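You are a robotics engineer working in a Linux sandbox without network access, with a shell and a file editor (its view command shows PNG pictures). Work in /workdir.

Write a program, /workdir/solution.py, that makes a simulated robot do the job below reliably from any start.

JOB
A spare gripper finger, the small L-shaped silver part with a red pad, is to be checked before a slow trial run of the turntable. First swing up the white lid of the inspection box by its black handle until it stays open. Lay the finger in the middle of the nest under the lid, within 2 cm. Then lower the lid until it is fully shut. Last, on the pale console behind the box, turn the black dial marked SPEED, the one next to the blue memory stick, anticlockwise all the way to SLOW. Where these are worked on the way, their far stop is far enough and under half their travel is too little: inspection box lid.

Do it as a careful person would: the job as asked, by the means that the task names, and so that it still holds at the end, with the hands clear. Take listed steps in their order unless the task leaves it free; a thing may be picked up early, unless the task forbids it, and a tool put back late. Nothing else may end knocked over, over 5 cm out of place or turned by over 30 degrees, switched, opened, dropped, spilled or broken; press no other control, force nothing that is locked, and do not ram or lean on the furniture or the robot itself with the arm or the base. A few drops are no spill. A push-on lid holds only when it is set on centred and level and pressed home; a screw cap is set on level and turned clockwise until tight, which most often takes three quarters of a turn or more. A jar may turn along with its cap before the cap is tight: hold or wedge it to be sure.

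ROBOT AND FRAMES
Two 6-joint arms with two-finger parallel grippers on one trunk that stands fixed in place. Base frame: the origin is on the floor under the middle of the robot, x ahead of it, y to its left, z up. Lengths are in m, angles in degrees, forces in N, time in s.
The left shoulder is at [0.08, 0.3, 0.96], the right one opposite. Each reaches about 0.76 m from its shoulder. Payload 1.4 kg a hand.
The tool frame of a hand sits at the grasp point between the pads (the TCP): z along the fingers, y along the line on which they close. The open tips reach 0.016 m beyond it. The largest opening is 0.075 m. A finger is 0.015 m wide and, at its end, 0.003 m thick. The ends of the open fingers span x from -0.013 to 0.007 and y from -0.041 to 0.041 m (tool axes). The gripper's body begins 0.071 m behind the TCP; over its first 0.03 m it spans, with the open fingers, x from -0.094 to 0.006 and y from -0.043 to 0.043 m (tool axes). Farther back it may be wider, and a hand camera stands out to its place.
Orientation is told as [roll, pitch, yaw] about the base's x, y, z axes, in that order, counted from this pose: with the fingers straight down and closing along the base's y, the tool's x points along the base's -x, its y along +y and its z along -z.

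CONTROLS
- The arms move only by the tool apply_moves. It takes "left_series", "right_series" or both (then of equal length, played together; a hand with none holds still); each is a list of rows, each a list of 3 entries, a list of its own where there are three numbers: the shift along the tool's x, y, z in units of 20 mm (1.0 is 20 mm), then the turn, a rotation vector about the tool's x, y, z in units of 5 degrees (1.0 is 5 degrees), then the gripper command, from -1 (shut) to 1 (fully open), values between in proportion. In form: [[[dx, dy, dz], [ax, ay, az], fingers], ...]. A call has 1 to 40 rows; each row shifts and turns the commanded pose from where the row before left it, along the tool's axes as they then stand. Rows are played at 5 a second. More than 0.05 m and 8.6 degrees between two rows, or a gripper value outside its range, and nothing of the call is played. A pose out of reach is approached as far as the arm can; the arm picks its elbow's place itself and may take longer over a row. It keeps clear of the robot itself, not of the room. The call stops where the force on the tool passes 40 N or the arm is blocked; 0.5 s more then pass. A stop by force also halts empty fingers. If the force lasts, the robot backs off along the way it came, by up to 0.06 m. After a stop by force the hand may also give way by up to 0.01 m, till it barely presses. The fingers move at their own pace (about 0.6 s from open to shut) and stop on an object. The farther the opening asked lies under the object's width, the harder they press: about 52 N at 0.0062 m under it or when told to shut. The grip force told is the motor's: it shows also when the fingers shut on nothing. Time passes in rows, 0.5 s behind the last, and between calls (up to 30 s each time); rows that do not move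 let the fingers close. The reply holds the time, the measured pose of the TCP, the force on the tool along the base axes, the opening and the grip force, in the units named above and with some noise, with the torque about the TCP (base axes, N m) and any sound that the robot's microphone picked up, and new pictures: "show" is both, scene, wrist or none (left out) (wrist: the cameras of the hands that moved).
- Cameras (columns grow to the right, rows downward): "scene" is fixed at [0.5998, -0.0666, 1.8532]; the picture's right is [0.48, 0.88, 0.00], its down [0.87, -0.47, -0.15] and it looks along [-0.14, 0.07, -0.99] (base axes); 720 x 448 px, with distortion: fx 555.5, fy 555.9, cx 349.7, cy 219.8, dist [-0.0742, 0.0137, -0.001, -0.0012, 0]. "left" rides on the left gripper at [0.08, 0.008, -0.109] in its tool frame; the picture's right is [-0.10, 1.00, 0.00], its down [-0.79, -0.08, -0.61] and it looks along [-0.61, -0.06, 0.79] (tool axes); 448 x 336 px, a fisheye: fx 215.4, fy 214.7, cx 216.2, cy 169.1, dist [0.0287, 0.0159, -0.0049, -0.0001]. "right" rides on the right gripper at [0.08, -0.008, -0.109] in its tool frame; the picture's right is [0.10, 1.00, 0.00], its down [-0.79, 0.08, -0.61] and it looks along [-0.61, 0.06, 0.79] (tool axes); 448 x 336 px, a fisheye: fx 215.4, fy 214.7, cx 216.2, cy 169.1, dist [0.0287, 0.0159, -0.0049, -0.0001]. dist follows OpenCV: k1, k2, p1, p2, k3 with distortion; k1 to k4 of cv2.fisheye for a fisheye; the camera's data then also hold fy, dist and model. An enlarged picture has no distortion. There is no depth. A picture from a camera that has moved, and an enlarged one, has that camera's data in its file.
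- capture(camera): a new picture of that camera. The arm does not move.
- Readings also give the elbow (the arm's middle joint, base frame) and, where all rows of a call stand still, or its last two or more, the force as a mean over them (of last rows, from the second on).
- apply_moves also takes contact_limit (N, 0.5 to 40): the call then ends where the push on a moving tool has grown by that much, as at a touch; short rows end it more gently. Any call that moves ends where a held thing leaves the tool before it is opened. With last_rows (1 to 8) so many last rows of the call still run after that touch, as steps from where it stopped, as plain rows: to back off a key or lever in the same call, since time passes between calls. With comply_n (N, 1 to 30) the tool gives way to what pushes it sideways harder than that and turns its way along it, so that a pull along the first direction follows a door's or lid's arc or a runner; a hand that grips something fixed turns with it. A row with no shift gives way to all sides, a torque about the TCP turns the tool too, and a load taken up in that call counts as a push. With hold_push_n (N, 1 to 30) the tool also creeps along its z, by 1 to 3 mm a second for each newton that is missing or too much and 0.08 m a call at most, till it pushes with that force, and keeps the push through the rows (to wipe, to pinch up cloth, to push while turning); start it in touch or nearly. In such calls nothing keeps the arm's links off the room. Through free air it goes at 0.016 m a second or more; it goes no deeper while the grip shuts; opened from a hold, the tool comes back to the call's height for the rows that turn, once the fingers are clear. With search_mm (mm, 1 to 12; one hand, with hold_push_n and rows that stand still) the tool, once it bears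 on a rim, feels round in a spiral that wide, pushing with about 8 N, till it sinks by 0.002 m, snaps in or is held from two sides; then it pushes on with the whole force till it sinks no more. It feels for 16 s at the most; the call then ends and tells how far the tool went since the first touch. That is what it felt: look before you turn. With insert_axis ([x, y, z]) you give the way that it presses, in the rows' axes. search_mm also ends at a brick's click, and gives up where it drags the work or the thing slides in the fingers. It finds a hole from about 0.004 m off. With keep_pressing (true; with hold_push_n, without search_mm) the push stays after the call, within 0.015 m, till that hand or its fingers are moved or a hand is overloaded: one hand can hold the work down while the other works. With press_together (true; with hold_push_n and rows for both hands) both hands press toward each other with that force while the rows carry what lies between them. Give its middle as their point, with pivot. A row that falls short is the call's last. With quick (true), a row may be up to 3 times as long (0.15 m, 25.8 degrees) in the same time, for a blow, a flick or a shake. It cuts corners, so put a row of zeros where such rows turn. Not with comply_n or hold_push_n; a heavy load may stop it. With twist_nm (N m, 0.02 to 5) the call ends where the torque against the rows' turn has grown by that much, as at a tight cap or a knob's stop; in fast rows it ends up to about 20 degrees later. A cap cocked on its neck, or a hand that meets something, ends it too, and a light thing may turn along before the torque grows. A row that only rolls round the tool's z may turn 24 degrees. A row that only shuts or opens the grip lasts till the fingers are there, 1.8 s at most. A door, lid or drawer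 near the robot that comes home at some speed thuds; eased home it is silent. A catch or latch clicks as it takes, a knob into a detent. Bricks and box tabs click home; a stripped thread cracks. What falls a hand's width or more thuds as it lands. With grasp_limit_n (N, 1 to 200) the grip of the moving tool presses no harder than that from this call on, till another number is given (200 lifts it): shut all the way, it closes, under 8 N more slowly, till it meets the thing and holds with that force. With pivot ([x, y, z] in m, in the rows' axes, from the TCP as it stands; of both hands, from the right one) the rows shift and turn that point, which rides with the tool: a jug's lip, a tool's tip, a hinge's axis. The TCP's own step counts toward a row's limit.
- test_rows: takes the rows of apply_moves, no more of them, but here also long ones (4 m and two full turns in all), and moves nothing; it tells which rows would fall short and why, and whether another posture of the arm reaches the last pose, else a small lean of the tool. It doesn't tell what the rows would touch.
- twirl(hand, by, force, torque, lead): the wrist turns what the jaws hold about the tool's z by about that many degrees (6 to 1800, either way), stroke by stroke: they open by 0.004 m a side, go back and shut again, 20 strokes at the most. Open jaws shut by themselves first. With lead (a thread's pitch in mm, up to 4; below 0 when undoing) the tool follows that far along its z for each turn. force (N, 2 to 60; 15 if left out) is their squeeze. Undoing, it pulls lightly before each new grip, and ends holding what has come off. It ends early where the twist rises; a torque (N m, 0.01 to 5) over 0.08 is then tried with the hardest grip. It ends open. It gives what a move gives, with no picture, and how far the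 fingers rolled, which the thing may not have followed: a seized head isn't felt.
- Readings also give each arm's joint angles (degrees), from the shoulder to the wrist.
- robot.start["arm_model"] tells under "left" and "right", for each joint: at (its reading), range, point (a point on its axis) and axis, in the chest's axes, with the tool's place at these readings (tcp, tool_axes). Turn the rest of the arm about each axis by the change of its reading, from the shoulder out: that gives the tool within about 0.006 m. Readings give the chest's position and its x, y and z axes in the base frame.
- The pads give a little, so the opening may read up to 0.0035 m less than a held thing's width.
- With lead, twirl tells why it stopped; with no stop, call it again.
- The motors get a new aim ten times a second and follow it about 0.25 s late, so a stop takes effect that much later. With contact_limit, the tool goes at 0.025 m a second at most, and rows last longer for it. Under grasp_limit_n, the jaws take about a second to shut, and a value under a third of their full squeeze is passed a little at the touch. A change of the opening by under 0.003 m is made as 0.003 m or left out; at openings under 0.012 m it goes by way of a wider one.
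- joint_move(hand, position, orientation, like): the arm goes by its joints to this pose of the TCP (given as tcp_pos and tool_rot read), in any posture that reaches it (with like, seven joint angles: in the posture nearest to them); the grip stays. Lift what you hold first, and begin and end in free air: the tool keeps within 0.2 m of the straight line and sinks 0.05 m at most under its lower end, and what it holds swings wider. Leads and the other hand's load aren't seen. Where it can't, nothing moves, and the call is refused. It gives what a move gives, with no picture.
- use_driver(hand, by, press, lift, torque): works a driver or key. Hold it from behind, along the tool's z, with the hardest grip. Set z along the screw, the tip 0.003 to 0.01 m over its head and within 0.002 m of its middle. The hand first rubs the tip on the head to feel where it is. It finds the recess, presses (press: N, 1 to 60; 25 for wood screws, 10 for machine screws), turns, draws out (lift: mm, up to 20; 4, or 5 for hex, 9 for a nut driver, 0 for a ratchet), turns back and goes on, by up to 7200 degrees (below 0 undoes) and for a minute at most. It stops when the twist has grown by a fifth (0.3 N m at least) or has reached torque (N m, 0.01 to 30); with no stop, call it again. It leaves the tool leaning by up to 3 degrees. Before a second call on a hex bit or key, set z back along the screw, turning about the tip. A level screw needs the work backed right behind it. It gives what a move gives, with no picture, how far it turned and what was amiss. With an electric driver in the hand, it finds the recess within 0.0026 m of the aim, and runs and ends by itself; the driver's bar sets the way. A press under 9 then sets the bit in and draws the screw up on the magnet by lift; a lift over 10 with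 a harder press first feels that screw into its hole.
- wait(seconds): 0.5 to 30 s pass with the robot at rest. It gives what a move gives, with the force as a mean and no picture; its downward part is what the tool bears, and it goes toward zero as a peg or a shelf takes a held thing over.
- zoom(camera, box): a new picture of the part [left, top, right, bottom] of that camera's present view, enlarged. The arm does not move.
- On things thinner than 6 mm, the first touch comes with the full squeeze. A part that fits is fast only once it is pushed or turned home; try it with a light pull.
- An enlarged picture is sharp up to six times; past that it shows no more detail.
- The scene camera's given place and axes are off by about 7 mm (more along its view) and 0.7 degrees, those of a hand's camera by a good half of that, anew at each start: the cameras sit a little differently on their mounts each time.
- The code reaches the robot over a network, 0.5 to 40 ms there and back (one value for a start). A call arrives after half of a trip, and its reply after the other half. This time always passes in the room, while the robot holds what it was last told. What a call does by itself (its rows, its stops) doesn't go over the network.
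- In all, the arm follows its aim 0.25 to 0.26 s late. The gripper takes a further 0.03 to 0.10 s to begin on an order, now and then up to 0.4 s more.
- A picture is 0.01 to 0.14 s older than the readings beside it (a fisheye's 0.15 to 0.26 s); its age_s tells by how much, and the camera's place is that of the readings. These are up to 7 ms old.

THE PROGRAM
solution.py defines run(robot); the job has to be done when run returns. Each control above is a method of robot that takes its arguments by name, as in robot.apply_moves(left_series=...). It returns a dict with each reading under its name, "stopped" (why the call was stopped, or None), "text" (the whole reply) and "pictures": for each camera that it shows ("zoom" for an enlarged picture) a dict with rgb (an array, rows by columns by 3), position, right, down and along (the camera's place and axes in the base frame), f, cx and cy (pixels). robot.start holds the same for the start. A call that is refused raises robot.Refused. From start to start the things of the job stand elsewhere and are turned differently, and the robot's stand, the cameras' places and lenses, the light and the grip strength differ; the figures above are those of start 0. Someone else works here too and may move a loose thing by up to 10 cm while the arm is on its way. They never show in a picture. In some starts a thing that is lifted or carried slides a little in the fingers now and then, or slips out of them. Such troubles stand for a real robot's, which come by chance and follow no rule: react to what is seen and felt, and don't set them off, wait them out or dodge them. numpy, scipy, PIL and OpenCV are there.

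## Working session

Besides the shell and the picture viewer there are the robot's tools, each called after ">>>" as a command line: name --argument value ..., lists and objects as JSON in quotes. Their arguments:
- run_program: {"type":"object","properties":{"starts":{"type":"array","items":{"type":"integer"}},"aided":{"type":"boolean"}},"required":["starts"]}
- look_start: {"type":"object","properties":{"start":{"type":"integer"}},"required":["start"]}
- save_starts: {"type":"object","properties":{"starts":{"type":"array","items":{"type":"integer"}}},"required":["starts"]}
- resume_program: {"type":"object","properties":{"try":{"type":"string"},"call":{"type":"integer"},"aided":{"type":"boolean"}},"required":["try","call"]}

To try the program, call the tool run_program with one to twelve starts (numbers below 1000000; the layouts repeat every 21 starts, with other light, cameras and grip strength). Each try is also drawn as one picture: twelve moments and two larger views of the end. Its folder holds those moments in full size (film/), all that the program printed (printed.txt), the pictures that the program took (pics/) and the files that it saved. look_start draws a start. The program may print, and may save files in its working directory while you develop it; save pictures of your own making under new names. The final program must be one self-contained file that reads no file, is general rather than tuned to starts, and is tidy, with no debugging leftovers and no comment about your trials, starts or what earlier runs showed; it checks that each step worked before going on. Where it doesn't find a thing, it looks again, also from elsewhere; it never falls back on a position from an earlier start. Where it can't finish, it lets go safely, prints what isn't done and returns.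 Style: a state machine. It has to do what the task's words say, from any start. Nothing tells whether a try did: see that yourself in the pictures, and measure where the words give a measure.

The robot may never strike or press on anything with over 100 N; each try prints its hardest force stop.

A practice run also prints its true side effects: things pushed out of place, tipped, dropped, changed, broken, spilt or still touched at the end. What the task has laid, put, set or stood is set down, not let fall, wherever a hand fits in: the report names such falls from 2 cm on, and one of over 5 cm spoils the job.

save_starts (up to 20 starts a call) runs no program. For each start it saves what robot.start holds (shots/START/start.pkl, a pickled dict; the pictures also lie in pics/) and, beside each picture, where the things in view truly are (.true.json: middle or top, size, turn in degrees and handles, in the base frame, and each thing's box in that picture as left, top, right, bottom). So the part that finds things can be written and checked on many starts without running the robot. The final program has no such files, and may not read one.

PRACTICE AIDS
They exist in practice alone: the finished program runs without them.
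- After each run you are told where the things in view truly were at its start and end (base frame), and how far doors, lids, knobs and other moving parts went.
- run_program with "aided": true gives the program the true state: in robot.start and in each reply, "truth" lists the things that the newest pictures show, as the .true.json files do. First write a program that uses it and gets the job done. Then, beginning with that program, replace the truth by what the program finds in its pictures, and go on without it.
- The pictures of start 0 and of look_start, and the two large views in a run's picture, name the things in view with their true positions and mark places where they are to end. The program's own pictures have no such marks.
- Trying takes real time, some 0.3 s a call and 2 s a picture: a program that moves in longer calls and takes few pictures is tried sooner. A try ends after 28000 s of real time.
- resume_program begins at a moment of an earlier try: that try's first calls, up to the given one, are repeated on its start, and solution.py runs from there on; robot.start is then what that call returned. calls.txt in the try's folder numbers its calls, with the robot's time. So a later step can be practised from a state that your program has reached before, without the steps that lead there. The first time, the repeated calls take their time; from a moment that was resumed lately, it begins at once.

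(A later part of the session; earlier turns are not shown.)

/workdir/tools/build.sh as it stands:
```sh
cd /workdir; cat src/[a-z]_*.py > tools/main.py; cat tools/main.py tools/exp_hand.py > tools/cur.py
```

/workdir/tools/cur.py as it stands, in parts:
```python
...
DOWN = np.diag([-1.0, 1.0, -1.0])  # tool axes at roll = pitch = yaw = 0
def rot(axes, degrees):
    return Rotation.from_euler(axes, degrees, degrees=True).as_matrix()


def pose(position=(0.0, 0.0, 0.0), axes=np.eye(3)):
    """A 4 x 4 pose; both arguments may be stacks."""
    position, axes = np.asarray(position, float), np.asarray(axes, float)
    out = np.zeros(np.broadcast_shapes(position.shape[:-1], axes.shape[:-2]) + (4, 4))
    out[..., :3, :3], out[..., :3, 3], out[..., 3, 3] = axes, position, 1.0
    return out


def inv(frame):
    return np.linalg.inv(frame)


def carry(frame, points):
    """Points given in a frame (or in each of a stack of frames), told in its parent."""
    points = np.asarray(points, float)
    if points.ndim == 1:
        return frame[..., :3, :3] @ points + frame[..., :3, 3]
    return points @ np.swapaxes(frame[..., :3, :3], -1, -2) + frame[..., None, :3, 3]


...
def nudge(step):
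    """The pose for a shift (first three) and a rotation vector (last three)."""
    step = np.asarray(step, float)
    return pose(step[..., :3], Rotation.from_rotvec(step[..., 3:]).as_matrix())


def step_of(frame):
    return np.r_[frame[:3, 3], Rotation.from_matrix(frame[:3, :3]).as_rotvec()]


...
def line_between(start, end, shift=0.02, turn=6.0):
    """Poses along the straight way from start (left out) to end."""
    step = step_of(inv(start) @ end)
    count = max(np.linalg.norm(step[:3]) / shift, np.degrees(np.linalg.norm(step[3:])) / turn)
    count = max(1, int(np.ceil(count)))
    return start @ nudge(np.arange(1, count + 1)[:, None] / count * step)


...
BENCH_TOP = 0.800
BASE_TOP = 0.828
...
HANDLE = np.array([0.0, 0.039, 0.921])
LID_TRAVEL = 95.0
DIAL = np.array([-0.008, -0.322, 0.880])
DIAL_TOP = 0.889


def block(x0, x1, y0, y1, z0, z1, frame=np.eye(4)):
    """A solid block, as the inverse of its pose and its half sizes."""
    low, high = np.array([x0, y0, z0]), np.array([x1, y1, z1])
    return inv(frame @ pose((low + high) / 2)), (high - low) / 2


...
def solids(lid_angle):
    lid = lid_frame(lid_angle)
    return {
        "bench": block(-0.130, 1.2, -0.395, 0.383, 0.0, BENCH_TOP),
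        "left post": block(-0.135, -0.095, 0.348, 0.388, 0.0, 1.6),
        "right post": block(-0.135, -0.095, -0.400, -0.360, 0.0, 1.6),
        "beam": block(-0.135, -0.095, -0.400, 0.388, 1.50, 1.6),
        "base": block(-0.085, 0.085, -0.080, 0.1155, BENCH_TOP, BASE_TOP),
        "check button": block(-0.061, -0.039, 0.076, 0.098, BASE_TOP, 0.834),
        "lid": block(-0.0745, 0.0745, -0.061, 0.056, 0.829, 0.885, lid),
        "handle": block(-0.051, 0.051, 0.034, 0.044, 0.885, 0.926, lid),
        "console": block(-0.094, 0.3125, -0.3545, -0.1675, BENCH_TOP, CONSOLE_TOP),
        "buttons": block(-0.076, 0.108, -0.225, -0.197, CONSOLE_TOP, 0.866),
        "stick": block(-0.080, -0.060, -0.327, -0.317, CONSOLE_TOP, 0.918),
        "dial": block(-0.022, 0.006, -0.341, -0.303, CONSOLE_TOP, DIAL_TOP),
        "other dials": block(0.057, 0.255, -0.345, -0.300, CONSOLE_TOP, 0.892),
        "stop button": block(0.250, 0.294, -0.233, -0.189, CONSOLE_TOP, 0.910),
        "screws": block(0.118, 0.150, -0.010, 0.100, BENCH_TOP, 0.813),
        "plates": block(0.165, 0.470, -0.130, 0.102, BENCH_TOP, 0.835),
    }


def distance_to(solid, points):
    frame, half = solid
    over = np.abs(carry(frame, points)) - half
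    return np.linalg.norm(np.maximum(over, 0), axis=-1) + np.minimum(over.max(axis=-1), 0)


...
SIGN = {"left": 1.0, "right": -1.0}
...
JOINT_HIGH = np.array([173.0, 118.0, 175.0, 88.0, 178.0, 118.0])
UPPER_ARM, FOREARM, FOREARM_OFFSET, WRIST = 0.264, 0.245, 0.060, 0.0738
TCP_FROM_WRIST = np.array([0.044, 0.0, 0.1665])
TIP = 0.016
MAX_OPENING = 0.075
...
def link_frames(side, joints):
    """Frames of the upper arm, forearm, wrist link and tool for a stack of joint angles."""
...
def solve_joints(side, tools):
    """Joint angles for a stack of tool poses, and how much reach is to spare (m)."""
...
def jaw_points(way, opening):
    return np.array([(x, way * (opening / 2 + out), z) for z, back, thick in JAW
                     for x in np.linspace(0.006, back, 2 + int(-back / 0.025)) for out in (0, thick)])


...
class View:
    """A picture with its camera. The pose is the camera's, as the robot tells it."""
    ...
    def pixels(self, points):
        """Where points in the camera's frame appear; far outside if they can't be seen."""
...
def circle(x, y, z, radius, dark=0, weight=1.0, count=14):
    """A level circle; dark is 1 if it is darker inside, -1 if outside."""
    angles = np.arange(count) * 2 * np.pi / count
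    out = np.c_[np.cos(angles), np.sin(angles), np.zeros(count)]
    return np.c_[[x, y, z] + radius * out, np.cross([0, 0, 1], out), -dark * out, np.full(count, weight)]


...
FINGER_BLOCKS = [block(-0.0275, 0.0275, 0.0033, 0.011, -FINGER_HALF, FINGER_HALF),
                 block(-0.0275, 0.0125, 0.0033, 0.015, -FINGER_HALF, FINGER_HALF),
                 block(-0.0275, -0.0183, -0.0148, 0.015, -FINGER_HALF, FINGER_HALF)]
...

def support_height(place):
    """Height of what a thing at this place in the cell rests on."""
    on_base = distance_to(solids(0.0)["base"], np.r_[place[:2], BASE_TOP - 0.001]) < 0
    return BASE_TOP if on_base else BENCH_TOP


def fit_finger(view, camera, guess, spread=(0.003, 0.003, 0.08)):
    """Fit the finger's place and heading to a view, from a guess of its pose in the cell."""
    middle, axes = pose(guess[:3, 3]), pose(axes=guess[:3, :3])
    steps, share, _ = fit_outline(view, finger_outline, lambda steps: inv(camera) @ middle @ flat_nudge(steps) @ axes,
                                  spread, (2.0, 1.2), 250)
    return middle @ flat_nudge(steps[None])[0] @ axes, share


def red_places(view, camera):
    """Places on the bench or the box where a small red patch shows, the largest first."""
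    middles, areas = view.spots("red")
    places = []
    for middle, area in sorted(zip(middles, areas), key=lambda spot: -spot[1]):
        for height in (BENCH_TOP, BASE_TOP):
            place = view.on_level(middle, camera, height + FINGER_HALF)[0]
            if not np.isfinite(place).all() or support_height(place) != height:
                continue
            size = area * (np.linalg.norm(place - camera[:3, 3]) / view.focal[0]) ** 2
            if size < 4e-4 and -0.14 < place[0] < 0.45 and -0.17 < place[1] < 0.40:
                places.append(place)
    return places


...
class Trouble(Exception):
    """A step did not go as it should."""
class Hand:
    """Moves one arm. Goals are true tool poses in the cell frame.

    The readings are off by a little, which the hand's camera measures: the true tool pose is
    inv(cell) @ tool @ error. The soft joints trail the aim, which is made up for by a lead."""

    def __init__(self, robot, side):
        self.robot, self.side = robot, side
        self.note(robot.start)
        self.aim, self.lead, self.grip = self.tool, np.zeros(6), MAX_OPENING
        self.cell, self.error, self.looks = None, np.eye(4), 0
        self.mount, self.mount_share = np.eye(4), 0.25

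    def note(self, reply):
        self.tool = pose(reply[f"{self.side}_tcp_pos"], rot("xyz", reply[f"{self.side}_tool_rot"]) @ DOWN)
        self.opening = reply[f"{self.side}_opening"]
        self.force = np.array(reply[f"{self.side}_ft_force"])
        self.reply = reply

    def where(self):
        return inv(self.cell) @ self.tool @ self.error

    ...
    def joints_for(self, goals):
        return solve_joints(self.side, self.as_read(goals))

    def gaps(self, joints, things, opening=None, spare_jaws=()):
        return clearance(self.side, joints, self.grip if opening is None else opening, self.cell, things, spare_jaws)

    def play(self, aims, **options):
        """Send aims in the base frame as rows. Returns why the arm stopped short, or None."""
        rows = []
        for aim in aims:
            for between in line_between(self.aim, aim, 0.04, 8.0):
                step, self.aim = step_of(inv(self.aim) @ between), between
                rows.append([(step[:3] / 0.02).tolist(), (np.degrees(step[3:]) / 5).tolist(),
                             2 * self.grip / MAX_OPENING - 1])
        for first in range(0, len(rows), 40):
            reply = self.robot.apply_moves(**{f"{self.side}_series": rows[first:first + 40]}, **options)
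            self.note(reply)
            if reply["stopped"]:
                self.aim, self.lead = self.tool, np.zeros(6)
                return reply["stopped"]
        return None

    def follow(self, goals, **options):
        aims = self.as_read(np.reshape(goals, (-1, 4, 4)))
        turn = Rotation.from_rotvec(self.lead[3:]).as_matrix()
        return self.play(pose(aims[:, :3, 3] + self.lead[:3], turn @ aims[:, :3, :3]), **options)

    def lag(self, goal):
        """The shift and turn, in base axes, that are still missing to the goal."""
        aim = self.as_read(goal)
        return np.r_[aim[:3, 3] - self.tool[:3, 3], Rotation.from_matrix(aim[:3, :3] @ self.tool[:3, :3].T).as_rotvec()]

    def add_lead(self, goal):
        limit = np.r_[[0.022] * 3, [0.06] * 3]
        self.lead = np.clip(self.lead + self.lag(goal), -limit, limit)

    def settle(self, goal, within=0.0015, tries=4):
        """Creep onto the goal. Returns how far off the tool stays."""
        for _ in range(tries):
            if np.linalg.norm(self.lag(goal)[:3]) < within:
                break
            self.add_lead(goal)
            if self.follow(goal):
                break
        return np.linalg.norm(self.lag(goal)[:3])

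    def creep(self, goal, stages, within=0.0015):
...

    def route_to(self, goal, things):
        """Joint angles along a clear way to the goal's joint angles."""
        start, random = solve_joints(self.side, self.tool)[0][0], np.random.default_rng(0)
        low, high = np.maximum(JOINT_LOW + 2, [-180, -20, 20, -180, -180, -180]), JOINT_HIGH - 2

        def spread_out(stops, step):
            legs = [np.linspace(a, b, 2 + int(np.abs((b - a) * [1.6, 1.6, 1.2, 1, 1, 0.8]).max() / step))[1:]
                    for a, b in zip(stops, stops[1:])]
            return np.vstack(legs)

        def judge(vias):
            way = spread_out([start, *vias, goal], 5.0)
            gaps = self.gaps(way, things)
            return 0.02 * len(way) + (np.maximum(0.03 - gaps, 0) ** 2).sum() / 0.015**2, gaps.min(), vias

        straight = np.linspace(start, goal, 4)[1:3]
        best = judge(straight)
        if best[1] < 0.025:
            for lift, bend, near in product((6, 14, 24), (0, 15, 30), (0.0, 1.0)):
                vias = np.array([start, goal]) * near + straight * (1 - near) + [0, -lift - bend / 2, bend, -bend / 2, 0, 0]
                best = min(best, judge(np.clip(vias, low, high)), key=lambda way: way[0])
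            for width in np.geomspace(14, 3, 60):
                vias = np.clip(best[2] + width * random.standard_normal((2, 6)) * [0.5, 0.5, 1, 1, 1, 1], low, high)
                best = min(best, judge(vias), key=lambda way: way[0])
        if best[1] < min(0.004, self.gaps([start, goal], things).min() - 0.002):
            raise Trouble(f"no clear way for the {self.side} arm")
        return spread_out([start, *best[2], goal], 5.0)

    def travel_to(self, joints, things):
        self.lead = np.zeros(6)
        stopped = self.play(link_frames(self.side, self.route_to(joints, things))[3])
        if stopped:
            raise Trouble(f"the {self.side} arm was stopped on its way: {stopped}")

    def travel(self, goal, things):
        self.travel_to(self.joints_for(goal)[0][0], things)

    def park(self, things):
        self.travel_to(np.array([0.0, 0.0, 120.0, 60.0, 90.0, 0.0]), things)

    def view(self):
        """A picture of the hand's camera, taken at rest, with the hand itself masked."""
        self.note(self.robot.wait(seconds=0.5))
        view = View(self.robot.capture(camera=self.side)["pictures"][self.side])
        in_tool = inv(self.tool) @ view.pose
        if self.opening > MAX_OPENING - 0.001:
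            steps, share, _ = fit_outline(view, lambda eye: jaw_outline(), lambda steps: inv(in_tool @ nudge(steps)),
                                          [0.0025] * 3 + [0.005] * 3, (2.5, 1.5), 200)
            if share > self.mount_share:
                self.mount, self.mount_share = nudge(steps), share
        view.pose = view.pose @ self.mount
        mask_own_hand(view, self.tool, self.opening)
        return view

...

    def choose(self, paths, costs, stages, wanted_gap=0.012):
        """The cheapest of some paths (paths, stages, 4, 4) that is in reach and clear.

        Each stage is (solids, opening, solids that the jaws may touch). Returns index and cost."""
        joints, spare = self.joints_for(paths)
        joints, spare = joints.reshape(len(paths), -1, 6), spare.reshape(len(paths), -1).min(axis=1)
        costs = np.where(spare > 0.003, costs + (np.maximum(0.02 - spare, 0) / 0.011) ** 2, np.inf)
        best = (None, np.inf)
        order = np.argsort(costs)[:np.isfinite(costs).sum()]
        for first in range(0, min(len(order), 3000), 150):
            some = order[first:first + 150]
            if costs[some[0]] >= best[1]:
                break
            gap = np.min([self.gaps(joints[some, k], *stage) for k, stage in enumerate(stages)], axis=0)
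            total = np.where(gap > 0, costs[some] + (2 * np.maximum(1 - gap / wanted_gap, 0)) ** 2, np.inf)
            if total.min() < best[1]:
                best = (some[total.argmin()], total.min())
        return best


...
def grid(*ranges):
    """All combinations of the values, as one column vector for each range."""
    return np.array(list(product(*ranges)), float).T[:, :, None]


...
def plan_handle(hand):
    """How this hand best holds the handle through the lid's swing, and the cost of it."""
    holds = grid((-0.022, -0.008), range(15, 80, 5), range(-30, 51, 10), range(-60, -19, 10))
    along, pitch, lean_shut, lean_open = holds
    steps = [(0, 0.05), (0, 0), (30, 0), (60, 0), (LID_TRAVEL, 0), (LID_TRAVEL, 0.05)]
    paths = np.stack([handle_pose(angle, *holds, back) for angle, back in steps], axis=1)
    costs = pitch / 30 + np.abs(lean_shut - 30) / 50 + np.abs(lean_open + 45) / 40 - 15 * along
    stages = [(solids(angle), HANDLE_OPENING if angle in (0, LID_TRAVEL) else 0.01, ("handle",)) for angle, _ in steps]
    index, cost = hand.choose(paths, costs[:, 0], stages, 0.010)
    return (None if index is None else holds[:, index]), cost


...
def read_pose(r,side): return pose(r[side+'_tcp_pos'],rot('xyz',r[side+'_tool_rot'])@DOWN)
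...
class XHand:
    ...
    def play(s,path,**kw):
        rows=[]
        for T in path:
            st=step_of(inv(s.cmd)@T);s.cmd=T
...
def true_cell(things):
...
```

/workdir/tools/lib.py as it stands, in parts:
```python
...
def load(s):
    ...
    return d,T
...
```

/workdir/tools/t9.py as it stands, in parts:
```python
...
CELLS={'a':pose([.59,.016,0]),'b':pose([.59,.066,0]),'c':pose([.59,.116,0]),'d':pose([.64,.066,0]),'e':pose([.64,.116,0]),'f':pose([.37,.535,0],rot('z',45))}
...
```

```bash
cd /workdir && timeout 60 python - <<'EOF'
import re
p='src/f_hand.py';s=open(p).read()
a=s.index('    The readings are off');b=s.index('    def note(')
s=s[:a]+'''    The readings are off by a little, which the hand's camera measures: the true tool pose is
    inv(cell) @ tool @ error. Each joint trails its aim by its friction, so the aim leads it."""

    def __init__(self, robot, side):
        self.robot, self.side = robot, side
        self.note(robot.start)
        self.aim, self.lead, self.grip = self.tool, np.zeros(6), MAX_OPENING
        self.cell, self.error, self.looks = None, np.eye(4), 0
        self.mount, self.mount_share = np.eye(4), 0.25

'''+s[b:]
s=s.replace('''        self.opening = reply[f"{self.side}_opening"]
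        self.force = np.array(reply[f"{self.side}_ft_force"])
        self.reply = reply
''','''        self.joints = solve_joints(self.side, self.tool)[0][0]
        self.opening = reply[f"{self.side}_opening"]
        self.reply = reply  # DEBUG
''')
a=s.index('    def play(');b=s.index('    def route_to(')
s=s[:a]+'''    def play(self, aims, **options):
        """Send aims in the base frame as rows."""
        rows = []
        for aim in aims:
            for between in line_between(self.aim, aim, 0.045, 8.0):
                step, self.aim = step_of(inv(self.aim) @ between), between
                rows.append([(step[:3] / 0.02).tolist(), (np.degrees(step[3:]) / 5).tolist(),
                             2 * self.grip / MAX_OPENING - 1])
        for first in range(0, len(rows), 40):
            reply = self.robot.apply_moves(**{f"{self.side}_series": rows[first:first + 40]}, **options)
            self.note(reply)
            if reply["stopped"]:
                self.aim, self.lead = self.tool, np.zeros(6)
                raise Trouble(f"the {self.side} arm was stopped: {reply['stopped']}")

    def drive(self, way, free=True):
        """Follow joint angles. In free air, where the arm comes to rest tells where its aim lies."""
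        aims, before = [], self.joints
        for joints in way:
            moving = np.abs(joints - before) > 0.05
            self.lead = np.where(moving, FRICTION * np.sign(joints - before), self.lead)
            before = np.where(moving, joints, before)
            aims.append(joints + self.lead)
        self.play(link_frames(self.side, aims + aims[-1:])[3])
        if free:
            self.aim = link_frames(self.side, self.joints + self.lead)[3][0]

    def follow(self, goals, free=True):
        joints, spare = self.joints_for(goals)
        if spare.min() < -0.015:
            raise Trouble(f"the way is out of the {self.side} arm's reach")
        self.drive(joints, free)

    def slide_to(self, goal, step=0.01, free=True):
        self.follow(line_between(self.where(), goal, step, 4.0), free)

    def miss(self, goal):
        return np.linalg.norm(goal[:3, 3] - self.where()[:3, 3])

    def settle(self, goal, within=0.0012):
        for _ in range(3):
            if self.miss(goal) > within:
                self.slide_to(goal)

    def approach(self, goal):
        """Go straight to a goal between things, slowly at the end."""
        start = self.where()
        self.slide_to(start @ nudge(0.75 * step_of(inv(start) @ goal)))
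        self.slide_to(goal, 0.005)
        if self.miss(goal) < 0.007:
            self.settle(goal)
        if self.miss(goal) > 0.004:
            raise Trouble(f"something is in the {self.side} hand's way")

    def relax(self):
        """Take the strain off whatever the hand presses on."""
        self.lead = np.zeros(6)
        self.play([self.tool])

    def set_grip(self, opening, squeeze=None):
        self.grip = opening
        self.play([self.aim] * 2, **({} if squeeze is None else {"grasp_limit_n": squeeze}))

'''+s[b:]
s=s.replace("start, random = solve_joints(self.side, self.tool)[0][0], np.random.default_rng(0)","start, random = self.joints, np.random.default_rng(0)")
a=s.index('    def travel_to(');b=s.index('    def view(')
s=s[:a]+'''    def travel(self, goal, things):
        self.drive(self.route_to(self.joints_for(goal)[0][0], things))

    def park(self, things):
        self.grip = MAX_OPENING
        if np.abs(self.joints - PARKED).max() > 3:
            self.drive(self.route_to(PARKED, things))

'''+s[b:]
open(p,'w').write(s)

p='src/c_arm.py';s=open(p).read()
s=s.replace("UPPER_ARM, FOREARM,","FRICTION = np.array([0.18, 0.78, 0.30, 0.23, 0.27, 0.25])  # degrees by which the joints trail\nPARKED = np.array([0.0, 0.0, 120.0, 60.0, 90.0, 0.0])\nUPPER_ARM, FOREARM,",1)
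s=s.replace("np.linspace(0.006, back","np.linspace(0.007, back")
open(p,'w').write(s)

p='src/b_cell.py';s=open(p).read()
s=s.replace("LID_TRAVEL = 95.0\n","LID_TRAVEL = 95.0\nNEST = np.array([0.0, -0.003, 0.824])\nNEST_HALF = np.array([0.060, 0.045])\nPINS = np.array([(-0.032, -0.003, 0.828), (0.032, -0.003, 0.828)])\n")
s=s.replace('''        "base": block(-0.085, 0.085, -0.080, 0.1155, BENCH_TOP, BASE_TOP),
''','''        "base": block(-0.085, 0.085, -0.080, 0.1155, BENCH_TOP, NEST[2]),
        "front rim": block(-0.085, 0.085, 0.042, 0.1155, BENCH_TOP, BASE_TOP),
        "near rim": block(-0.085, -0.060, -0.080, 0.042, BENCH_TOP, BASE_TOP),
        "far rim": block(0.060, 0.085, -0.080, 0.042, BENCH_TOP, BASE_TOP),
        "near pin": block(-0.0345, -0.0295, -0.0055, -0.0005, NEST[2], 0.832),
        "far pin": block(0.0295, 0.0345, -0.0055, -0.0005, NEST[2], 0.832),
        "display": block(-0.008, 0.076, 0.075, 0.105, BASE_TOP, 0.832),
''')
open(p,'w').write(s)
EOF
timeout 60 python - <<'EOF'
import sys;sys.path.insert(0,'/workdir/tools')
from cur import *
import json
for s in range(21):
    T=json.load(open(f'/workdir/shots/{s}/pics/000_scene.true.json'))['things'];C=true_cell(T)
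    f=[t for t in T if t['name']=='gripper finger'][0]
    print(s,C[:2,3].round(3),carry(inv(C),f['centre']).round(3),[carry(inv(C),t['centre'])[:2].round(3).tolist() for t in T if t['name']=='socket screw'],set(t['name'] for t in T)-{'gripper finger','socket screw','inspection box lid','check button','memory stick','speed dial','save button','reset button','home button','start button','direction dial','mode dial'})
EOF
```

```text
0 [0.59  0.016] [0.108 0.251 0.808] [[0.132, 0.079], [0.138, 0.012]] set()
1 [0.59  0.016] [0.021 0.179 0.808] [[0.132, 0.079], [0.138, 0.012]] set()
2 [0.64  0.116] [0.081 0.216 0.808] [[0.132, 0.079], [0.138, 0.012]] set()
3 [0.59  0.066] [0.001 0.162 0.808] [[0.132, 0.079], [0.138, 0.012]] set()
4 [0.59  0.066] [0.002 0.251 0.808] [[0.132, 0.079], [0.138, 0.012]] set()
5 [0.59  0.066] [0.126 0.197 0.808] [[0.132, 0.079], [0.138, 0.012]] set()
6 [0.59  0.016] [0.074 0.219 0.808] [[0.132, 0.079], [0.138, 0.012]] set()
7 [0.64  0.066] [0.    0.19  0.808] [[0.132, 0.079], [0.138, 0.012]] set()
8 [0.59  0.066] [0.155 0.228 0.808] [[0.132, 0.079], [0.138, 0.012]] set()
9 [0.59  0.066] [0.137 0.197 0.808] [[0.132, 0.079], [0.138, 0.012]] set()
10 [0.59  0.066] [0.058 0.181 0.808] [[0.132, 0.079], [0.138, 0.012]] set()
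11 [0.59  0.066] [0.048 0.197 0.808] [[0.132, 0.079], [0.138, 0.012]] set()
12 [0.59  0.016] [0.063 0.219 0.808] [[0.132, 0.079], [0.138, 0.012]] set()
13 [0.59  0.066] [0.036 0.237 0.808] [[0.132, 0.079], [0.138, 0.012]] set()
14 [0.59  0.116] [0.145 0.176 0.808] [[0.132, 0.079], [0.138, 0.012]] set()
15 [0.59  0.016] [0.018 0.188 0.808] [[0.132, 0.079], [0.138, 0.012]] set()
16 [0.64  0.116] [0.002 0.155 0.808] [[0.132, 0.079], [0.138, 0.012]] set()
17 [0.371 0.534] [0.122 0.145 0.808] [[0.132, 0.079], [0.139, 0.012]] {'iron plate'}
18 [0.59  0.066] [0.147 0.174 0.808] [[0.132, 0.079], [0.138, 0.012]] set()
19 [0.64  0.116] [0.046 0.211 0.808] [[0.132, 0.079], [0.138, 0.012]] set()
20 [0.59  0.016] [0.154 0.177 0.808] [[0.132, 0.079], [0.138, 0.012]] set()
```

```bash
cd /workdir && cat >> src/g_plans.py <<'EOF'
# Where the finger can be pinched, in its own frame: place, closing axis, width, cost.
PINCHES = [((-0.0225, 0.0, 0.0), (0, 1, 0), 0.030, 0.0), ((0.002, 0.009, 0.0), (0, 1, 0), 0.012, 1.5),
           ((0.0, 0.007, 0.0), (1, 0, 0), 0.055, 2.0), ((-0.005, 0.009, 0.0), (0, 0, 1), 0.016, 0.0)]
FLOORS = ("bench", "base")
HOVER = pose((0, 0, 0.055))
CARRY_HEIGHT = 0.841  # of the finger's underside, over the box


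@dataclass
class Transfer:
    """How the finger goes into the nest: the tool where it takes it and where it lays it down."""
    take: np.ndarray
    lay: np.ndarray
    width: float
    opening: float
    cost: float


def plan_transfer(hand, finger):
    """The best way for this hand to bring the finger into the nest, or None."""
    support, takes = support_height(finger[:3, 3]), []
    for (place, axis, width, cost), flip, skew, pitch in product(
            PINCHES, (-90, 90), (0, -10, 10, -20, 20), (-15, 0, 10, 20, 25, 30, 35, 40, 43, 46, 49)):
        closing = finger[:3, :3] @ axis
        if abs(closing[2]) < 0.5:
            axes = rot("z", np.degrees(np.arctan2(closing[1], closing[0])) + flip + skew) @ rot("y", -pitch) @ DOWN
            tcp = carry(finger, place) - axes @ [0, 0, 0.010]
            tcp[2] = support + 0.0025 - min((axes @ [x, 0, TIP])[2] for x in (-0.006, 0.007))
            takes.append((pose(tcp, axes), width, cost + (max(pitch, 20) / 40) ** 2 + (skew / 12) ** 2, skew))
    best = None
    for width, margin in product({take[1] for take in takes}, (0.011, 0.006)):
        tools, _, costs, skews = (np.array(column) for column in zip(*[take for take in takes if take[1] == width]))
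        index, heading, aside = grid(range(len(tools)), range(-80, 21, 10), (0.0, 0.004, 0.008))
        index = index[:, 0].astype(int)
        take, turn = tools[index], heading - np.degrees(np.arctan2(-tools[index, 0, 1:2], tools[index, 1, 1:2]))
        middle = NEST + aside * [0, 1, 0] + [0, 0, finger[2, 3] - support]
        lay = pose(middle, rot("z", turn)) @ pose(-finger[:3, 3]) @ take
        laid = pose(middle, rot("z", turn + skews[index, None]) @ finger[:3, :3])
        to_pins = np.min([distance_to(solid, carry(inv(laid), PINS)).min(axis=1) for solid in FINGER_BLOCKS], axis=0)
        total = (costs[index] + (margin < 0.01) + 120 * aside[:, 0] + np.abs((turn[:, 0] + 180) % 360 - 180) / 200
                 + (np.maximum(0.014 - to_pins, 0) / 0.005) ** 2)
        opening, things = min(width + 2 * margin, MAX_OPENING), solids(LID_TRAVEL)
        stages = [(things, opening, FLOORS)] * 2 + [(things, min(width + 0.012, opening), FLOORS)] * 2
        k, cost = hand.choose(np.stack([HOVER @ take, take, HOVER @ lay, lay], axis=1), total, stages, 0.010,
                              np.inf if best is None else best.cost)
        if k is not None:
            best = Transfer(take[k], lay[k], width, opening, cost)
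    return best


def carry_path(start, end, below):
    """Tool poses that keep a held thing, whose underside is that far below the TCP, low over
    the bench and just clear of the box."""
    step = step_of(pose(axes=end[:3, :3] @ start[:3, :3].T))
    share = np.linspace(0, 1, 2 + int(max(np.linalg.norm(end[:3, 3] - start[:3, 3]) / 0.012, np.linalg.norm(step) / 0.08)))
    places = start[:3, 3] + share[:, None] * (end[:3, 3] - start[:3, 3])
    things, low = solids(0.0), np.c_[places[:, :2], np.full(len(places), BENCH_TOP)]
    near = np.min([distance_to(things[name], low) for name in ("base", "screws", "plates")], axis=0)
    places[:, 2] = below + np.interp(np.minimum.accumulate(near), [0.055, 0.085], [CARRY_HEIGHT, BENCH_TOP + 0.015])
    return pose(places, nudge(share[:, None] * step)[:, :3, :3] @ start[:3, :3])


DIAL_OPENING = 0.032


def dial_frame(setting):
    """The dial's pose at a setting in degrees clockwise from SLOW; x is along its pointer."""
    return pose(DIAL, rot("z", SLOW_HEADING - setting))


def dial_pose(setting, flip, pitch, lean_mid, lean_slow, back=0.0):
    """The tool on the dial's bar at a setting, or drawn back from it. It is pitched along the bar,
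    and leans about it from one angle at the middle setting to another at SLOW."""
    lean = rot("x", lean_slow + (lean_mid - lean_slow) * setting / 50)
    axes = rot("z", SLOW_HEADING - setting + flip) @ lean @ rot("y", -pitch) @ DOWN
    return pose(DIAL - axes @ [0, 0, 0.008] + [0, 0, back], axes)


def plan_dial(hand, setting):
    """How this hand best holds the dial from its setting to SLOW, and the cost of it."""
    holds = grid((0, 180), range(0, 56, 5), range(-30, 31, 5), range(-15, 16, 5))
    _, pitch, lean_mid, lean_slow = holds
    steps = [(setting, 0.045), (setting, 0), (setting / 2, 0), (-8, 0), (0, 0.045)]
    paths = np.stack([dial_pose(angle, *holds, back) for angle, back in steps], axis=1)
    costs = (pitch / 40) ** 2 + (lean_mid / 14) ** 2 + (lean_slow / 10) ** 2
    things = {name: solid for name, solid in solids(0.0).items() if name != "dial"}
    index, cost = hand.choose(paths, costs[:, 0], [(things, DIAL_OPENING, ("console",))] * len(steps))
    return (None if index is None else holds[:, index, 0]), cost


EOF
timeout 60 python - <<'EOF'
p='/workdir/src/f_hand.py';s=open(p).read()
s=s.replace("def choose(self, paths, costs, stages, wanted_gap=0.012):","def choose(self, paths, costs, stages, wanted_gap=0.012, to_beat=np.inf):")
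s=s.replace("best = (None, np.inf)","best = (None, to_beat)")
open(p,'w').write(s)
p='/workdir/src/g_plans.py';s=open(p).read()
s=s.replace("return (None if index is None else holds[:, index]), cost","return (None if index is None else holds[:, index, 0]), cost")
open(p,'w').write(s)
p='/workdir/src/b_cell.py';s=open(p).read()
s=s.replace("DIAL_TOP = 0.889\n","DIAL_TOP = 0.889\nSLOW_HEADING = -40.0  # of the dial's pointer at its anticlockwise stop\n")
open(p,'w').write(s)
p='/workdir/src/e_find.py';s=open(p).read()
a=s.index('def support_height');b=s.index('def fit_finger')
s=s[:a]+'''def support_height(place):
    """Height of what a thing at this place in the cell rests on."""
    if (np.abs(place[:2] - NEST[:2]) < NEST_HALF).all():
        return NEST[2]
    return BASE_TOP if distance_to(solids(0.0)["base"], np.r_[place[:2], BENCH_TOP + 0.01]) < 0 else BENCH_TOP


'''+s[b:]
s=s.replace("for height in (BENCH_TOP, BASE_TOP):","for height in (BENCH_TOP, NEST[2], BASE_TOP):")
open(p,'w').write(s)
EOF
sh tools/build.sh; cat > tools/t16.py <<'EOF'
import sys;sys.path.insert(0,'/workdir/tools')
from cur import *
from t9 import CELLS
import time,json
class R: start=pickle.load(open('/workdir/shots/0/start.pkl','rb'))
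def desc(T):
    R=T[:3,:3];return 'hd %.0f pitch %.0f'%(np.degrees(np.arctan2(-R[0,1],R[1,1])),np.degrees(np.arcsin(-R[2,0])))
if __name__=='__main__':
  for s in range(21):
    T=json.load(open(f'/workdir/shots/{s}/pics/000_scene.true.json'))['things'];C=true_cell(T)
    f=pose(carry(inv(C),[t for t in T if t['name']=='gripper finger'][0]['centre']))
    h=Hand(R,'left');h.cell=C;t=time.time();p=plan_transfer(h,f)
    if p is None: print(s,None);continue
    P=carry_path(p.take,p.lay,p.take[2,3]-0.8);q,sp=h.joints_for(P)
    print(s,f[:2,3].round(3),p.width,round(p.opening,3),'%.2f'%p.cost,desc(p.take),'->',desc(p.lay),(p.lay@inv(p.take)@f)[:2,3].round(3),'path gap %.3f spare %.3f'%(h.gaps(q,solids(95),p.width).min(),sp.min()),'%.1fs'%(time.time()-t))
  for n,c in CELLS.items():
    for side in SIGN:
        h=Hand(R,side);h.cell=c;print(n,side,plan_dial(h,50))
EOF
timeout 250 python tools/t16.py
```

```text
0 [0.108 0.251] 0.03 0.052 2.05 hd -0 pitch 49 -> hd -80 pitch 49 [ 0.    -0.003] path gap 0.011 spare 0.026 0.6s
1 [0.021 0.179] 0.03 0.052 2.05 hd -0 pitch 49 -> hd -80 pitch 49 [-0.    -0.003] path gap 0.011 spare 0.026 0.5s
2 [0.081 0.216] 0.03 0.052 2.88 hd 10 pitch 46 -> hd -60 pitch 46 [ 0.    -0.003] path gap 0.011 spare 0.034 0.7s
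3 [0.001 0.162] 0.03 0.052 2.62 hd -0 pitch 46 -> hd -80 pitch 46 [-0.    -0.003] path gap 0.011 spare 0.027 0.7s
4 [0.002 0.251] 0.03 0.052 1.87 hd -0 pitch 46 -> hd -80 pitch 46 [ 0.    -0.003] path gap 0.011 spare 0.027 0.5s
5 [0.126 0.197] 0.03 0.052 1.87 hd -0 pitch 46 -> hd -80 pitch 46 [ 0.    -0.003] path gap 0.011 spare 0.027 0.5s
6 [0.074 0.219] 0.03 0.052 2.05 hd -0 pitch 49 -> hd -80 pitch 49 [ 0.    -0.003] path gap 0.011 spare 0.026 0.5s
7 [0.   0.19] 0.03 0.052 2.94 hd 10 pitch 46 -> hd -60 pitch 46 [-0.    -0.003] path gap 0.012 spare 0.027 0.6s
8 [0.155 0.228] 0.03 0.052 1.95 hd -0 pitch 49 -> hd -80 pitch 49 [ 0.    -0.003] path gap 0.011 spare 0.029 0.4s
9 [0.137 0.197] 0.03 0.052 1.87 hd -0 pitch 46 -> hd -80 pitch 46 [ 0.    -0.003] path gap 0.011 spare 0.027 0.4s
10 [0.058 0.181] 0.03 0.052 1.87 hd -0 pitch 46 -> hd -80 pitch 46 [ 0.    -0.003] path gap 0.011 spare 0.027 0.5s
11 [0.048 0.197] 0.03 0.052 1.87 hd -0 pitch 46 -> hd -80 pitch 46 [ 0.    -0.003] path gap 0.011 spare 0.027 0.4s
12 [0.063 0.219] 0.03 0.052 2.05 hd -0 pitch 49 -> hd -80 pitch 49 [ 0.    -0.003] path gap 0.011 spare 0.026 0.5s
13 [0.036 0.237] 0.03 0.052 1.87 hd -0 pitch 46 -> hd -80 pitch 46 [ 0.    -0.003] path gap 0.011 spare 0.027 0.5s
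14 [0.145 0.176] 0.03 0.052 1.78 hd -0 pitch 46 -> hd -80 pitch 46 [ 0.    -0.003] path gap 0.011 spare 0.025 0.5s
15 [0.018 0.188] 0.03 0.052 2.05 hd -0 pitch 49 -> hd -80 pitch 49 [-0.    -0.003] path gap 0.011 spare 0.026 0.4s
16 [0.002 0.155] 0.012 0.034 3.93 hd -0 pitch 46 -> hd -50 pitch 46 [-0.     0.001] path gap 0.011 spare 0.035 1.0s
17 [0.122 0.145] 0.03 0.052 2.24 hd 10 pitch 20 -> hd -80 pitch 20 [ 0.    -0.003] path gap 0.009 spare 0.065 1.3s
18 [0.147 0.174] 0.03 0.052 1.95 hd -0 pitch 49 -> hd -80 pitch 49 [ 0.    -0.003] path gap 0.011 spare 0.032 0.7s
19 [0.046 0.211] 0.03 0.052 2.88 hd 10 pitch 46 -> hd -60 pitch 46 [ 0.    -0.003] path gap 0.011 spare 0.034 0.9s
20 [0.154 0.177] 0.03 0.052 2.33 hd -0 pitch 49 -> hd -80 pitch 49 [-0.    -0.003] path gap 0.011 spare 0.018 0.8s
a left (None, inf)
a right (array([ 0., 25., 10.,  0.]), np.float64(3.779626147379175))
b left (None, inf)
b right (array([ 0., 30., 15.,  0.]), np.float64(4.58154154751826))
c left (None, inf)
c right (None, inf)
d left (None, inf)
d right (None, inf)
e left (None, inf)
e right (None, inf)
f left (array([ 0., 30.,  0., -5.]), np.float64(1.6713409504291104))
f right (None, inf)
```

```bash
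cd /workdir && cat > tools/t17.py <<'EOF'
import sys;sys.path.insert(0,'/workdir/tools')
from cur import *
from t9 import CELLS
from t16 import R
np.set_printoptions(suppress=True,linewidth=220,precision=3)
things = {name: solid for name, solid in solids(0.0).items() if name != "dial"}
for n,c in CELLS.items():
  for side in SIGN:
    h=Hand(R,side);h.cell=c
    for setting,back in ((50,0),(50,0.03),(25,0),(25,0.03),(0,0),(-8,0),(0,0.03)):
        H=grid((0,180),range(0,56,5),range(-40,41,5))
        P=dial_pose(setting,H[0],H[1],H[2],H[2],back)
        q,sp=h.joints_for(P);ok=np.where(sp>0.008)[0]
        if not len(ok): continue
        g=h.gaps(q[ok],things,0.032,('console',));k=ok[g>0.008]
        if not len(k): print(n,side,setting,back,'reach but gap',g.max().round(3));continue
        lean=np.abs(H[2,k,0]);b=k[lean==lean.min()]
        if side=='right' or n=='f': print(n,side,setting,back,'min lean',H[2,b[0],0],'pitch',H[1,b,0],'| pitches',np.unique(H[1,k,0]))
EOF
timeout 250 python tools/t17.py
```

```text
a right 50 0 min lean -10.0 pitch [5.] | pitches [5.]
a right 50 0.03 min lean 10.0 pitch [20. 25. 30. 35.  0.  5.] | pitches [ 0.  5. 10. 20. 25. 30. 35. 40. 45. 50. 55.]
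a right 25 0 min lean -5.0 pitch [40. 45. 50.] | pitches [40. 45. 50.]
a right 25 0.03 min lean 0.0 pitch [30. 35. 40. 45. 50. 55.] | pitches [ 0. 25. 30. 35. 40. 45. 50. 55.]
a right 0 0 min lean 0.0 pitch [25. 30. 35.] | pitches [25. 30. 35. 40. 45. 50. 55.]
a right -8 0 min lean 0.0 pitch [25. 30. 35. 40.] | pitches [20. 25. 30. 35. 40. 45. 50. 55.]
a right 0 0.03 min lean 0.0 pitch [25. 30. 35. 40. 45. 50. 55.] | pitches [25. 30. 35. 40. 45. 50. 55.]
b right 50 0 min lean -10.0 pitch [5.] | pitches [5.]
b right 50 0.03 min lean -10.0 pitch [0. 5.] | pitches [ 0.  5. 25. 40. 45.]
b right 25 0 min lean -5.0 pitch [50.] | pitches [50.]
b right 25 0.03 min lean 0.0 pitch [40. 45. 50. 55.] | pitches [ 0. 25. 30. 35. 40. 45. 50. 55.]
b right 0 0 min lean 0.0 pitch [30. 35.] | pitches [25. 30. 35. 40. 45. 50. 55.]
b right -8 0 min lean 0.0 pitch [30. 35. 40.] | pitches [25. 30. 35. 40. 45. 50. 55.]
b right 0 0.03 min lean 0.0 pitch [30. 35. 40. 45. 50. 55.] | pitches [30. 35. 40. 45. 50. 55.]
c left 50 0 reach but gap 0.003
c left 50 0.03 reach but gap 0.004
c left 25 0 reach but gap -0.011
c right 50 0 reach but gap 0.006
c right 50 0.03 min lean 15.0 pitch [25.  0.] | pitches [ 0.  5. 25.]
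c right 25 0 reach but gap 0.007
c right 25 0.03 min lean 5.0 pitch [35. 40. 45. 50. 55.] | pitches [35. 40. 45. 50. 55.]
c right 0 0 min lean 0.0 pitch [35.] | pitches [30. 35. 40. 50.]
c right -8 0 min lean 0.0 pitch [35. 40.] | pitches [30. 35. 40. 45. 50. 55.]
c right 0 0.03 min lean 0.0 pitch [35. 40. 45. 50. 55.] | pitches [35. 40. 45. 50. 55.]
d right 50 0 reach but gap 0.006
d right 50 0.03 min lean -20.0 pitch [5.] | pitches [ 0.  5. 45.]
d right 25 0 reach but gap 0.004
d right 25 0.03 min lean 10.0 pitch [45. 50. 55.] | pitches [30. 45. 50. 55.]
d right 0 0 min lean 0.0 pitch [35.] | pitches [30. 35. 40.]
d right -8 0 min lean 0.0 pitch [35. 40.] | pitches [35. 40. 45. 50. 55.]
d right 0 0.03 min lean 0.0 pitch [40. 45. 50. 55.] | pitches [35. 40. 45. 50. 55.]
e right 50 0 reach but gap 0.006
e right 50 0.03 min lean -25.0 pitch [0. 5.] | pitches [0. 5.]
e right 25 0 reach but gap 0.003
e right 25 0.03 min lean 15.0 pitch [55.] | pitches [55.]
e right 0 0 min lean 5.0 pitch [35. 40.] | pitches [35. 40.]
e right -8 0 min lean 0.0 pitch [35. 40.] | pitches [35. 40. 45.]
e right 0 0.03 min lean 0.0 pitch [45. 50. 55.] | pitches [40. 45. 50. 55.]
f left 50 0 min lean 0.0 pitch [25. 30. 35. 40. 45. 50.] | pitches [20. 25. 30. 35. 40. 45. 50.]
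f left 50 0.03 min lean 0.0 pitch [25. 30. 35. 40. 45. 50. 55.] | pitches [15. 20. 25. 30. 35. 40. 45. 50. 55.]
f left 25 0 min lean -5.0 pitch [20. 25. 40. 45. 50.] | pitches [20. 25. 30. 35. 40. 45. 50.]
f left 25 0.03 min lean 0.0 pitch [25. 30. 35. 40. 45. 50. 55.] | pitches [20. 25. 30. 35. 40. 45. 50. 55.]
f left 0 0 min lean 0.0 pitch [20. 25. 30. 35.] | pitches [20. 25. 30. 35. 40. 45. 50. 55.]
f left -8 0 min lean 0.0 pitch [20. 25. 30. 35. 40.] | pitches [15. 20. 25. 30. 35. 40. 45. 50. 55.]
f left 0 0.03 min lean 0.0 pitch [25. 30. 35. 40. 45. 50. 55.] | pitches [20. 25. 30. 35. 40. 45. 50. 55.]
```

```bash
cd /workdir && cat > tools/t17.py <<'EOF'
import sys;sys.path.insert(0,'/workdir/tools')
from cur import *
from t9 import CELLS
from t16 import R
np.set_printoptions(suppress=True,linewidth=220,precision=3)
things = {name: solid for name, solid in solids(0.0).items() if name != "dial"}
for n in 'ace':
    h=Hand(R,'right');h.cell=CELLS[n]
    for setting,flip,pitch,lean in ((50,0,30,10),(50,0,30,20),(50,0,45,20),(50,0,45,30),(25,0,40,10),(25,0,50,15),(0,0,40,0),(0,0,50,0),(50,180,0,-20),(50,180,5,-25)):
        P=dial_pose(setting,flip,pitch,lean,lean,0.0);q,sp=h.joints_for(P)
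        G={k:h.gaps(q,{k:v},0.032,('console',))[0] for k,v in things.items()}
        G2={k:h.gaps(q,{k:v},0.032,tuple(things))[0] for k,v in things.items()}
        ks=sorted(G,key=G.get)[:3]
        print(n,setting,flip,pitch,lean,'spare %.3f'%sp[0],q[0].round(0),[(k,round(G[k]*1000),round(G2[k]*1000)) for k in ks])
EOF
timeout 250 python tools/t17.py; timeout 60 python - <<'EOF'
import pickle,numpy as np
from PIL import Image
o=pickle.load(open('/workdir/runs/007_start14/out.pkl','rb'));print(type(o),len(o))
print([type(x) for x in o][:3] if isinstance(o,list) else o.keys())
EOF
```

```text
a 50 0 30 10 spare 0.024 [  5.  54.  48.  71. 121.  96.] [('stick', 6, 26), ('right post', 15, 20), ('other dials', 39, 66)]
a 50 0 30 20 spare 0.066 [  5.  42.  72.  49. 122.  96.] [('right post', 0, 3), ('stick', 2, 19), ('other dials', 44, 77)]
a 50 0 45 20 spare 0.040 [ 10.  48.  65.  58. 138. 105.] [('stick', -3, 25), ('right post', 10, 23), ('console', 21, 21)]
a 50 0 45 30 spare 0.040 [ 11.  40.  82.  39. 140. 105.] [('stick', -3, 16), ('right post', 9, 19), ('console', 18, 18)]
a 25 0 40 10 spare 0.074 [  7.  40.  76.  40. 125.  68.] [('stick', 4, 14), ('right post', 28, 29), ('buttons', 33, 33)]
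a 25 0 50 15 spare 0.105 [  9.  36.  88.  25. 134.  69.] [('stick', -3, 13), ('buttons', 7, 7), ('console', 10, 10)]
a 0 0 40 0 spare 0.084 [  5.  38.  80.  31. 117.  38.] [('stick', 7, 13), ('right post', 32, 37), ('other dials', 44, 83)]
a 0 0 50 0 spare 0.117 [  8.  34.  93.  15. 125.  35.] [('stick', 3, 6), ('console', 29, 29), ('right post', 31, 38)]
a 50 180 0 -20 spare 0.070 [  5.  40.  74.  45.  92. -86.] [('stick', 2, 12), ('right post', 31, 31), ('other dials', 44, 82)]
a 50 180 5 -25 spare 0.092 [  3.  35.  84.  36.  86. -87.] [('stick', 5, 7), ('right post', 22, 22), ('other dials', 44, 88)]
c 50 0 30 10 spare -0.019 [ 16.  72.  14.  94. 121. 109.] [('stick', 4, 25), ('right post', 13, 15), ('other dials', 40, 67)]
c 50 0 30 20 spare 0.025 [ 17.  49.  58.  63. 124. 110.] [('right post', 0, 3), ('stick', 2, 19), ('other dials', 44, 77)]
c 50 0 45 20 spare -0.010 [ 22.  64.  34.  85. 138. 121.] [('stick', -3, 25), ('right post', 10, 23), ('console', 21, 21)]
c 50 0 45 30 spare -0.015 [ 23.  51.  61.  63. 142. 123.] [('stick', -3, 16), ('right post', 9, 19), ('console', 18, 18)]
c 25 0 40 10 spare 0.043 [ 18.  48.  61.  55. 129.  82.] [('stick', 4, 14), ('right post', 28, 29), ('buttons', 33, 33)]
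c 25 0 50 15 spare 0.065 [ 21.  45.  72.  44. 139.  85.] [('stick', -3, 13), ('buttons', 7, 7), ('console', 10, 10)]
c 0 0 40 0 spare 0.058 [ 17.  44.  69.  43. 123.  50.] [('stick', 7, 13), ('right post', 23, 23), ('other dials', 44, 83)]
c 0 0 50 0 spare 0.084 [ 20.  40.  80.  29. 132.  48.] [('stick', 3, 6), ('console', 29, 29), ('right post', 31, 38)]
c 50 180 0 -20 spare 0.052 [ 17.  45.  66.  50.  96. -74.] [('stick', 2, 12), ('right post', 17, 17), ('other dials', 44, 82)]
c 50 180 5 -25 spare 0.079 [ 15.  39.  78.  38.  92. -76.] [('stick', 5, 7), ('right post', 9, 9), ('other dials', 44, 88)]
e 50 0 30 10 spare -0.047 [ 15.  73.  14.  92. 121. 107.] [('right post', -24, -24), ('stick', -4, 11), ('buttons', 43, 43)]
e 50 0 30 20 spare -0.006 [ 16.  73.  14.  83. 124. 108.] [('right post', -6, -3), ('stick', 0, 17), ('other dials', 49, 79)]
e 50 0 45 20 spare -0.034 [ 20.  75.  14.  92. 138. 119.] [('right post', -2, 7), ('stick', -2, 17), ('buttons', 12, 12)]
e 50 0 45 30 spare -0.005 [ 21.  72.  22.  79. 142. 120.] [('stick', -3, 16), ('right post', 9, 19), ('console', 18, 18)]
e 25 0 40 10 spare -0.001 [ 17.  73.  14.  77. 128.  79.] [('stick', 3, 14), ('right post', 27, 28), ('buttons', 32, 32)]
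e 25 0 50 15 spare 0.023 [ 19.  58.  48.  53. 138.  82.] [('stick', -3, 13), ('buttons', 7, 7), ('console', 10, 10)]
e 0 0 40 0 spare 0.013 [ 16.  60.  40.  55. 122.  48.] [('stick', 7, 13), ('right post', 26, 26), ('other dials', 44, 83)]
e 0 0 50 0 spare 0.041 [ 18.  52.  60.  36. 131.  46.] [('stick', 3, 6), ('console', 29, 29), ('right post', 31, 38)]
e 50 180 0 -20 spare 0.006 [ 15.  64.  32.  65.  95. -76.] [('stick', 2, 12), ('right post', 20, 20), ('other dials', 44, 82)]
e 50 180 5 -25 spare 0.033 [ 14.  52.  55.  47.  91. -77.] [('stick', 5, 7), ('right post', 10, 10), ('other dials', 44, 88)]
<class 'list'> 7
[<class 'dict'>, <class 'dict'>, <class 'dict'>]
```

```bash
cd /workdir && ls runs/006_start4/pics | head -30; tail -25 runs/006_start4/solution.py | cut -c1-200; timeout 60 python - <<'EOF'
import pickle
o=pickle.load(open('/workdir/runs/006_start4/out.pkl','rb'));print(type(o),len(o), list(o)[:10] if isinstance(o,dict) else [list(x)[:6] for x in o[:3]])
EOF
```

```text
000_left.json
000_left.png
000_right.json
000_right.png
000_scene.json
000_scene.png
002_zoom.json
002_zoom.png
003_left.json
003_left.png
008_zoom.json
008_zoom.png
009_left.json
009_left.png
011_zoom.json
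011_zoom.png
012_left.json
012_left.png
016_zoom.json
016_zoom.png
017_left.json
017_left.png
019_zoom.json
019_zoom.png
020_left.json
020_left.png
023_zoom.json
023_zoom.png
024_left.json
024_left.png
    d=np.array(X)-p['position']; x=d@p['right']/(d@p['along']); y=d@p['down']/(d@p['along'])
    r2=x*x+y*y; k=1+p['dist'][0]*r2+p['dist'][1]*r2*r2
    return p['f']*x*k+p['cx'],p['fy']*y*k+p['cy']
def szoom(robot,X,h):
    cx,cy=proj(robot.start['pictures']['scene'],X)
    w=h*1.6;cx=np.clip(cx,w,720-w);cy=np.clip(cy,h,448-h)
    return robot.zoom(camera='scene',box=[int(cx-w),int(cy-h),int(cx+w),int(cy+h)])['pictures']['zoom']
def run(robot):
    L=Hand(robot,'left');out=[]
    def snap(tag,h=95):
        L.log(tag)
        z=szoom(robot,(L.now()@[0,0,-0.1,1])[:3],h)
        w=robot.capture(camera='left')['pictures']['left']
        out.append(dict(tag=tag,r={k:v for k,v in L.r.items() if k!='pictures'},cmd=L.cmd,z=z,w=w))
    L.go(tool([0.40,0.28,1.0],0,0,0));snap('up')
    print(L.r['text'][:200], list(L.r))
    L.go(L.cmd);L.log('still')
    L.go(L.cmd);L.log('still')
    L.go(tool([0.72,0.2,1.08],-8,90,0));snap('hor')
    L.go(tool([0.72,0.2,1.08],-8,90,90));snap('hor90')
    L.go(tool([0.72,0.2,1.08],-8,90,0))
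    L.go(tool([0.72,0.2,1.08],-8,90,-90));snap('hor-90')
    L.g=-1;L.go(L.cmd);snap('shut')
    L.go(tool([0.72,0.2,1.08],-8,90,0));snap('hor shut')
    pickle.dump(out,open('out.pkl','wb'))
<class 'list'> 6 [['tag', 'r', 'cmd', 'z', 'w'], ['tag', 'r', 'cmd', 'z', 'w'], ['tag', 'r', 'cmd', 'z', 'w']]
```

```bash
cd /workdir && cat > tools/t18.py <<'EOF'
import sys;sys.path.insert(0,'/workdir/tools')
from cur import *
from PIL import Image
o=pickle.load(open('/workdir/runs/006_start4/out.pkl','rb'));ims=[]
for k in (1,2,5,3):
    v=View(o[k]['z']);T=read_pose(o[k]['r'],'left');op=o[k]['r']['left_opening']
    # rectified onto the tool plane
    side=abs(T[2,1])>0.5
    zs=0.03-np.arange(700)*0.00033;ws=(-0.12 if side else -0.08)+np.arange(720 if side else 480)*0.00033
    X=np.stack(np.broadcast_arrays(*( (ws[None],0*zs[:,None],zs[:,None]) if side else (0*zs[:,None]-0.03*0,ws[None],zs[:,None]))),-1)
    px=v.pixels(carry(inv(v.pose)@T,X.reshape(-1,3))).reshape(len(zs),len(ws),2).astype(np.float32)
    im=(255*(cv2.remap(v.rgb,px,None,cv2.INTER_CUBIC)/255.)**0.5).astype(np.uint8)
    for p in np.vstack([jaw_points(w,op) for w in (-1,1)]):
        cv2.circle(im,(int(((p[0] if side else p[1])-ws[0])/0.00033),int((0.03-p[2])/0.00033)),2,(255,0,0),-1)
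    if k!=3: ims.append(im)
Image.fromarray(np.hstack(ims)).save('/workdir/view/a.png')
EOF
timeout 100 python tools/t18.py
```

```text
(no output)
```

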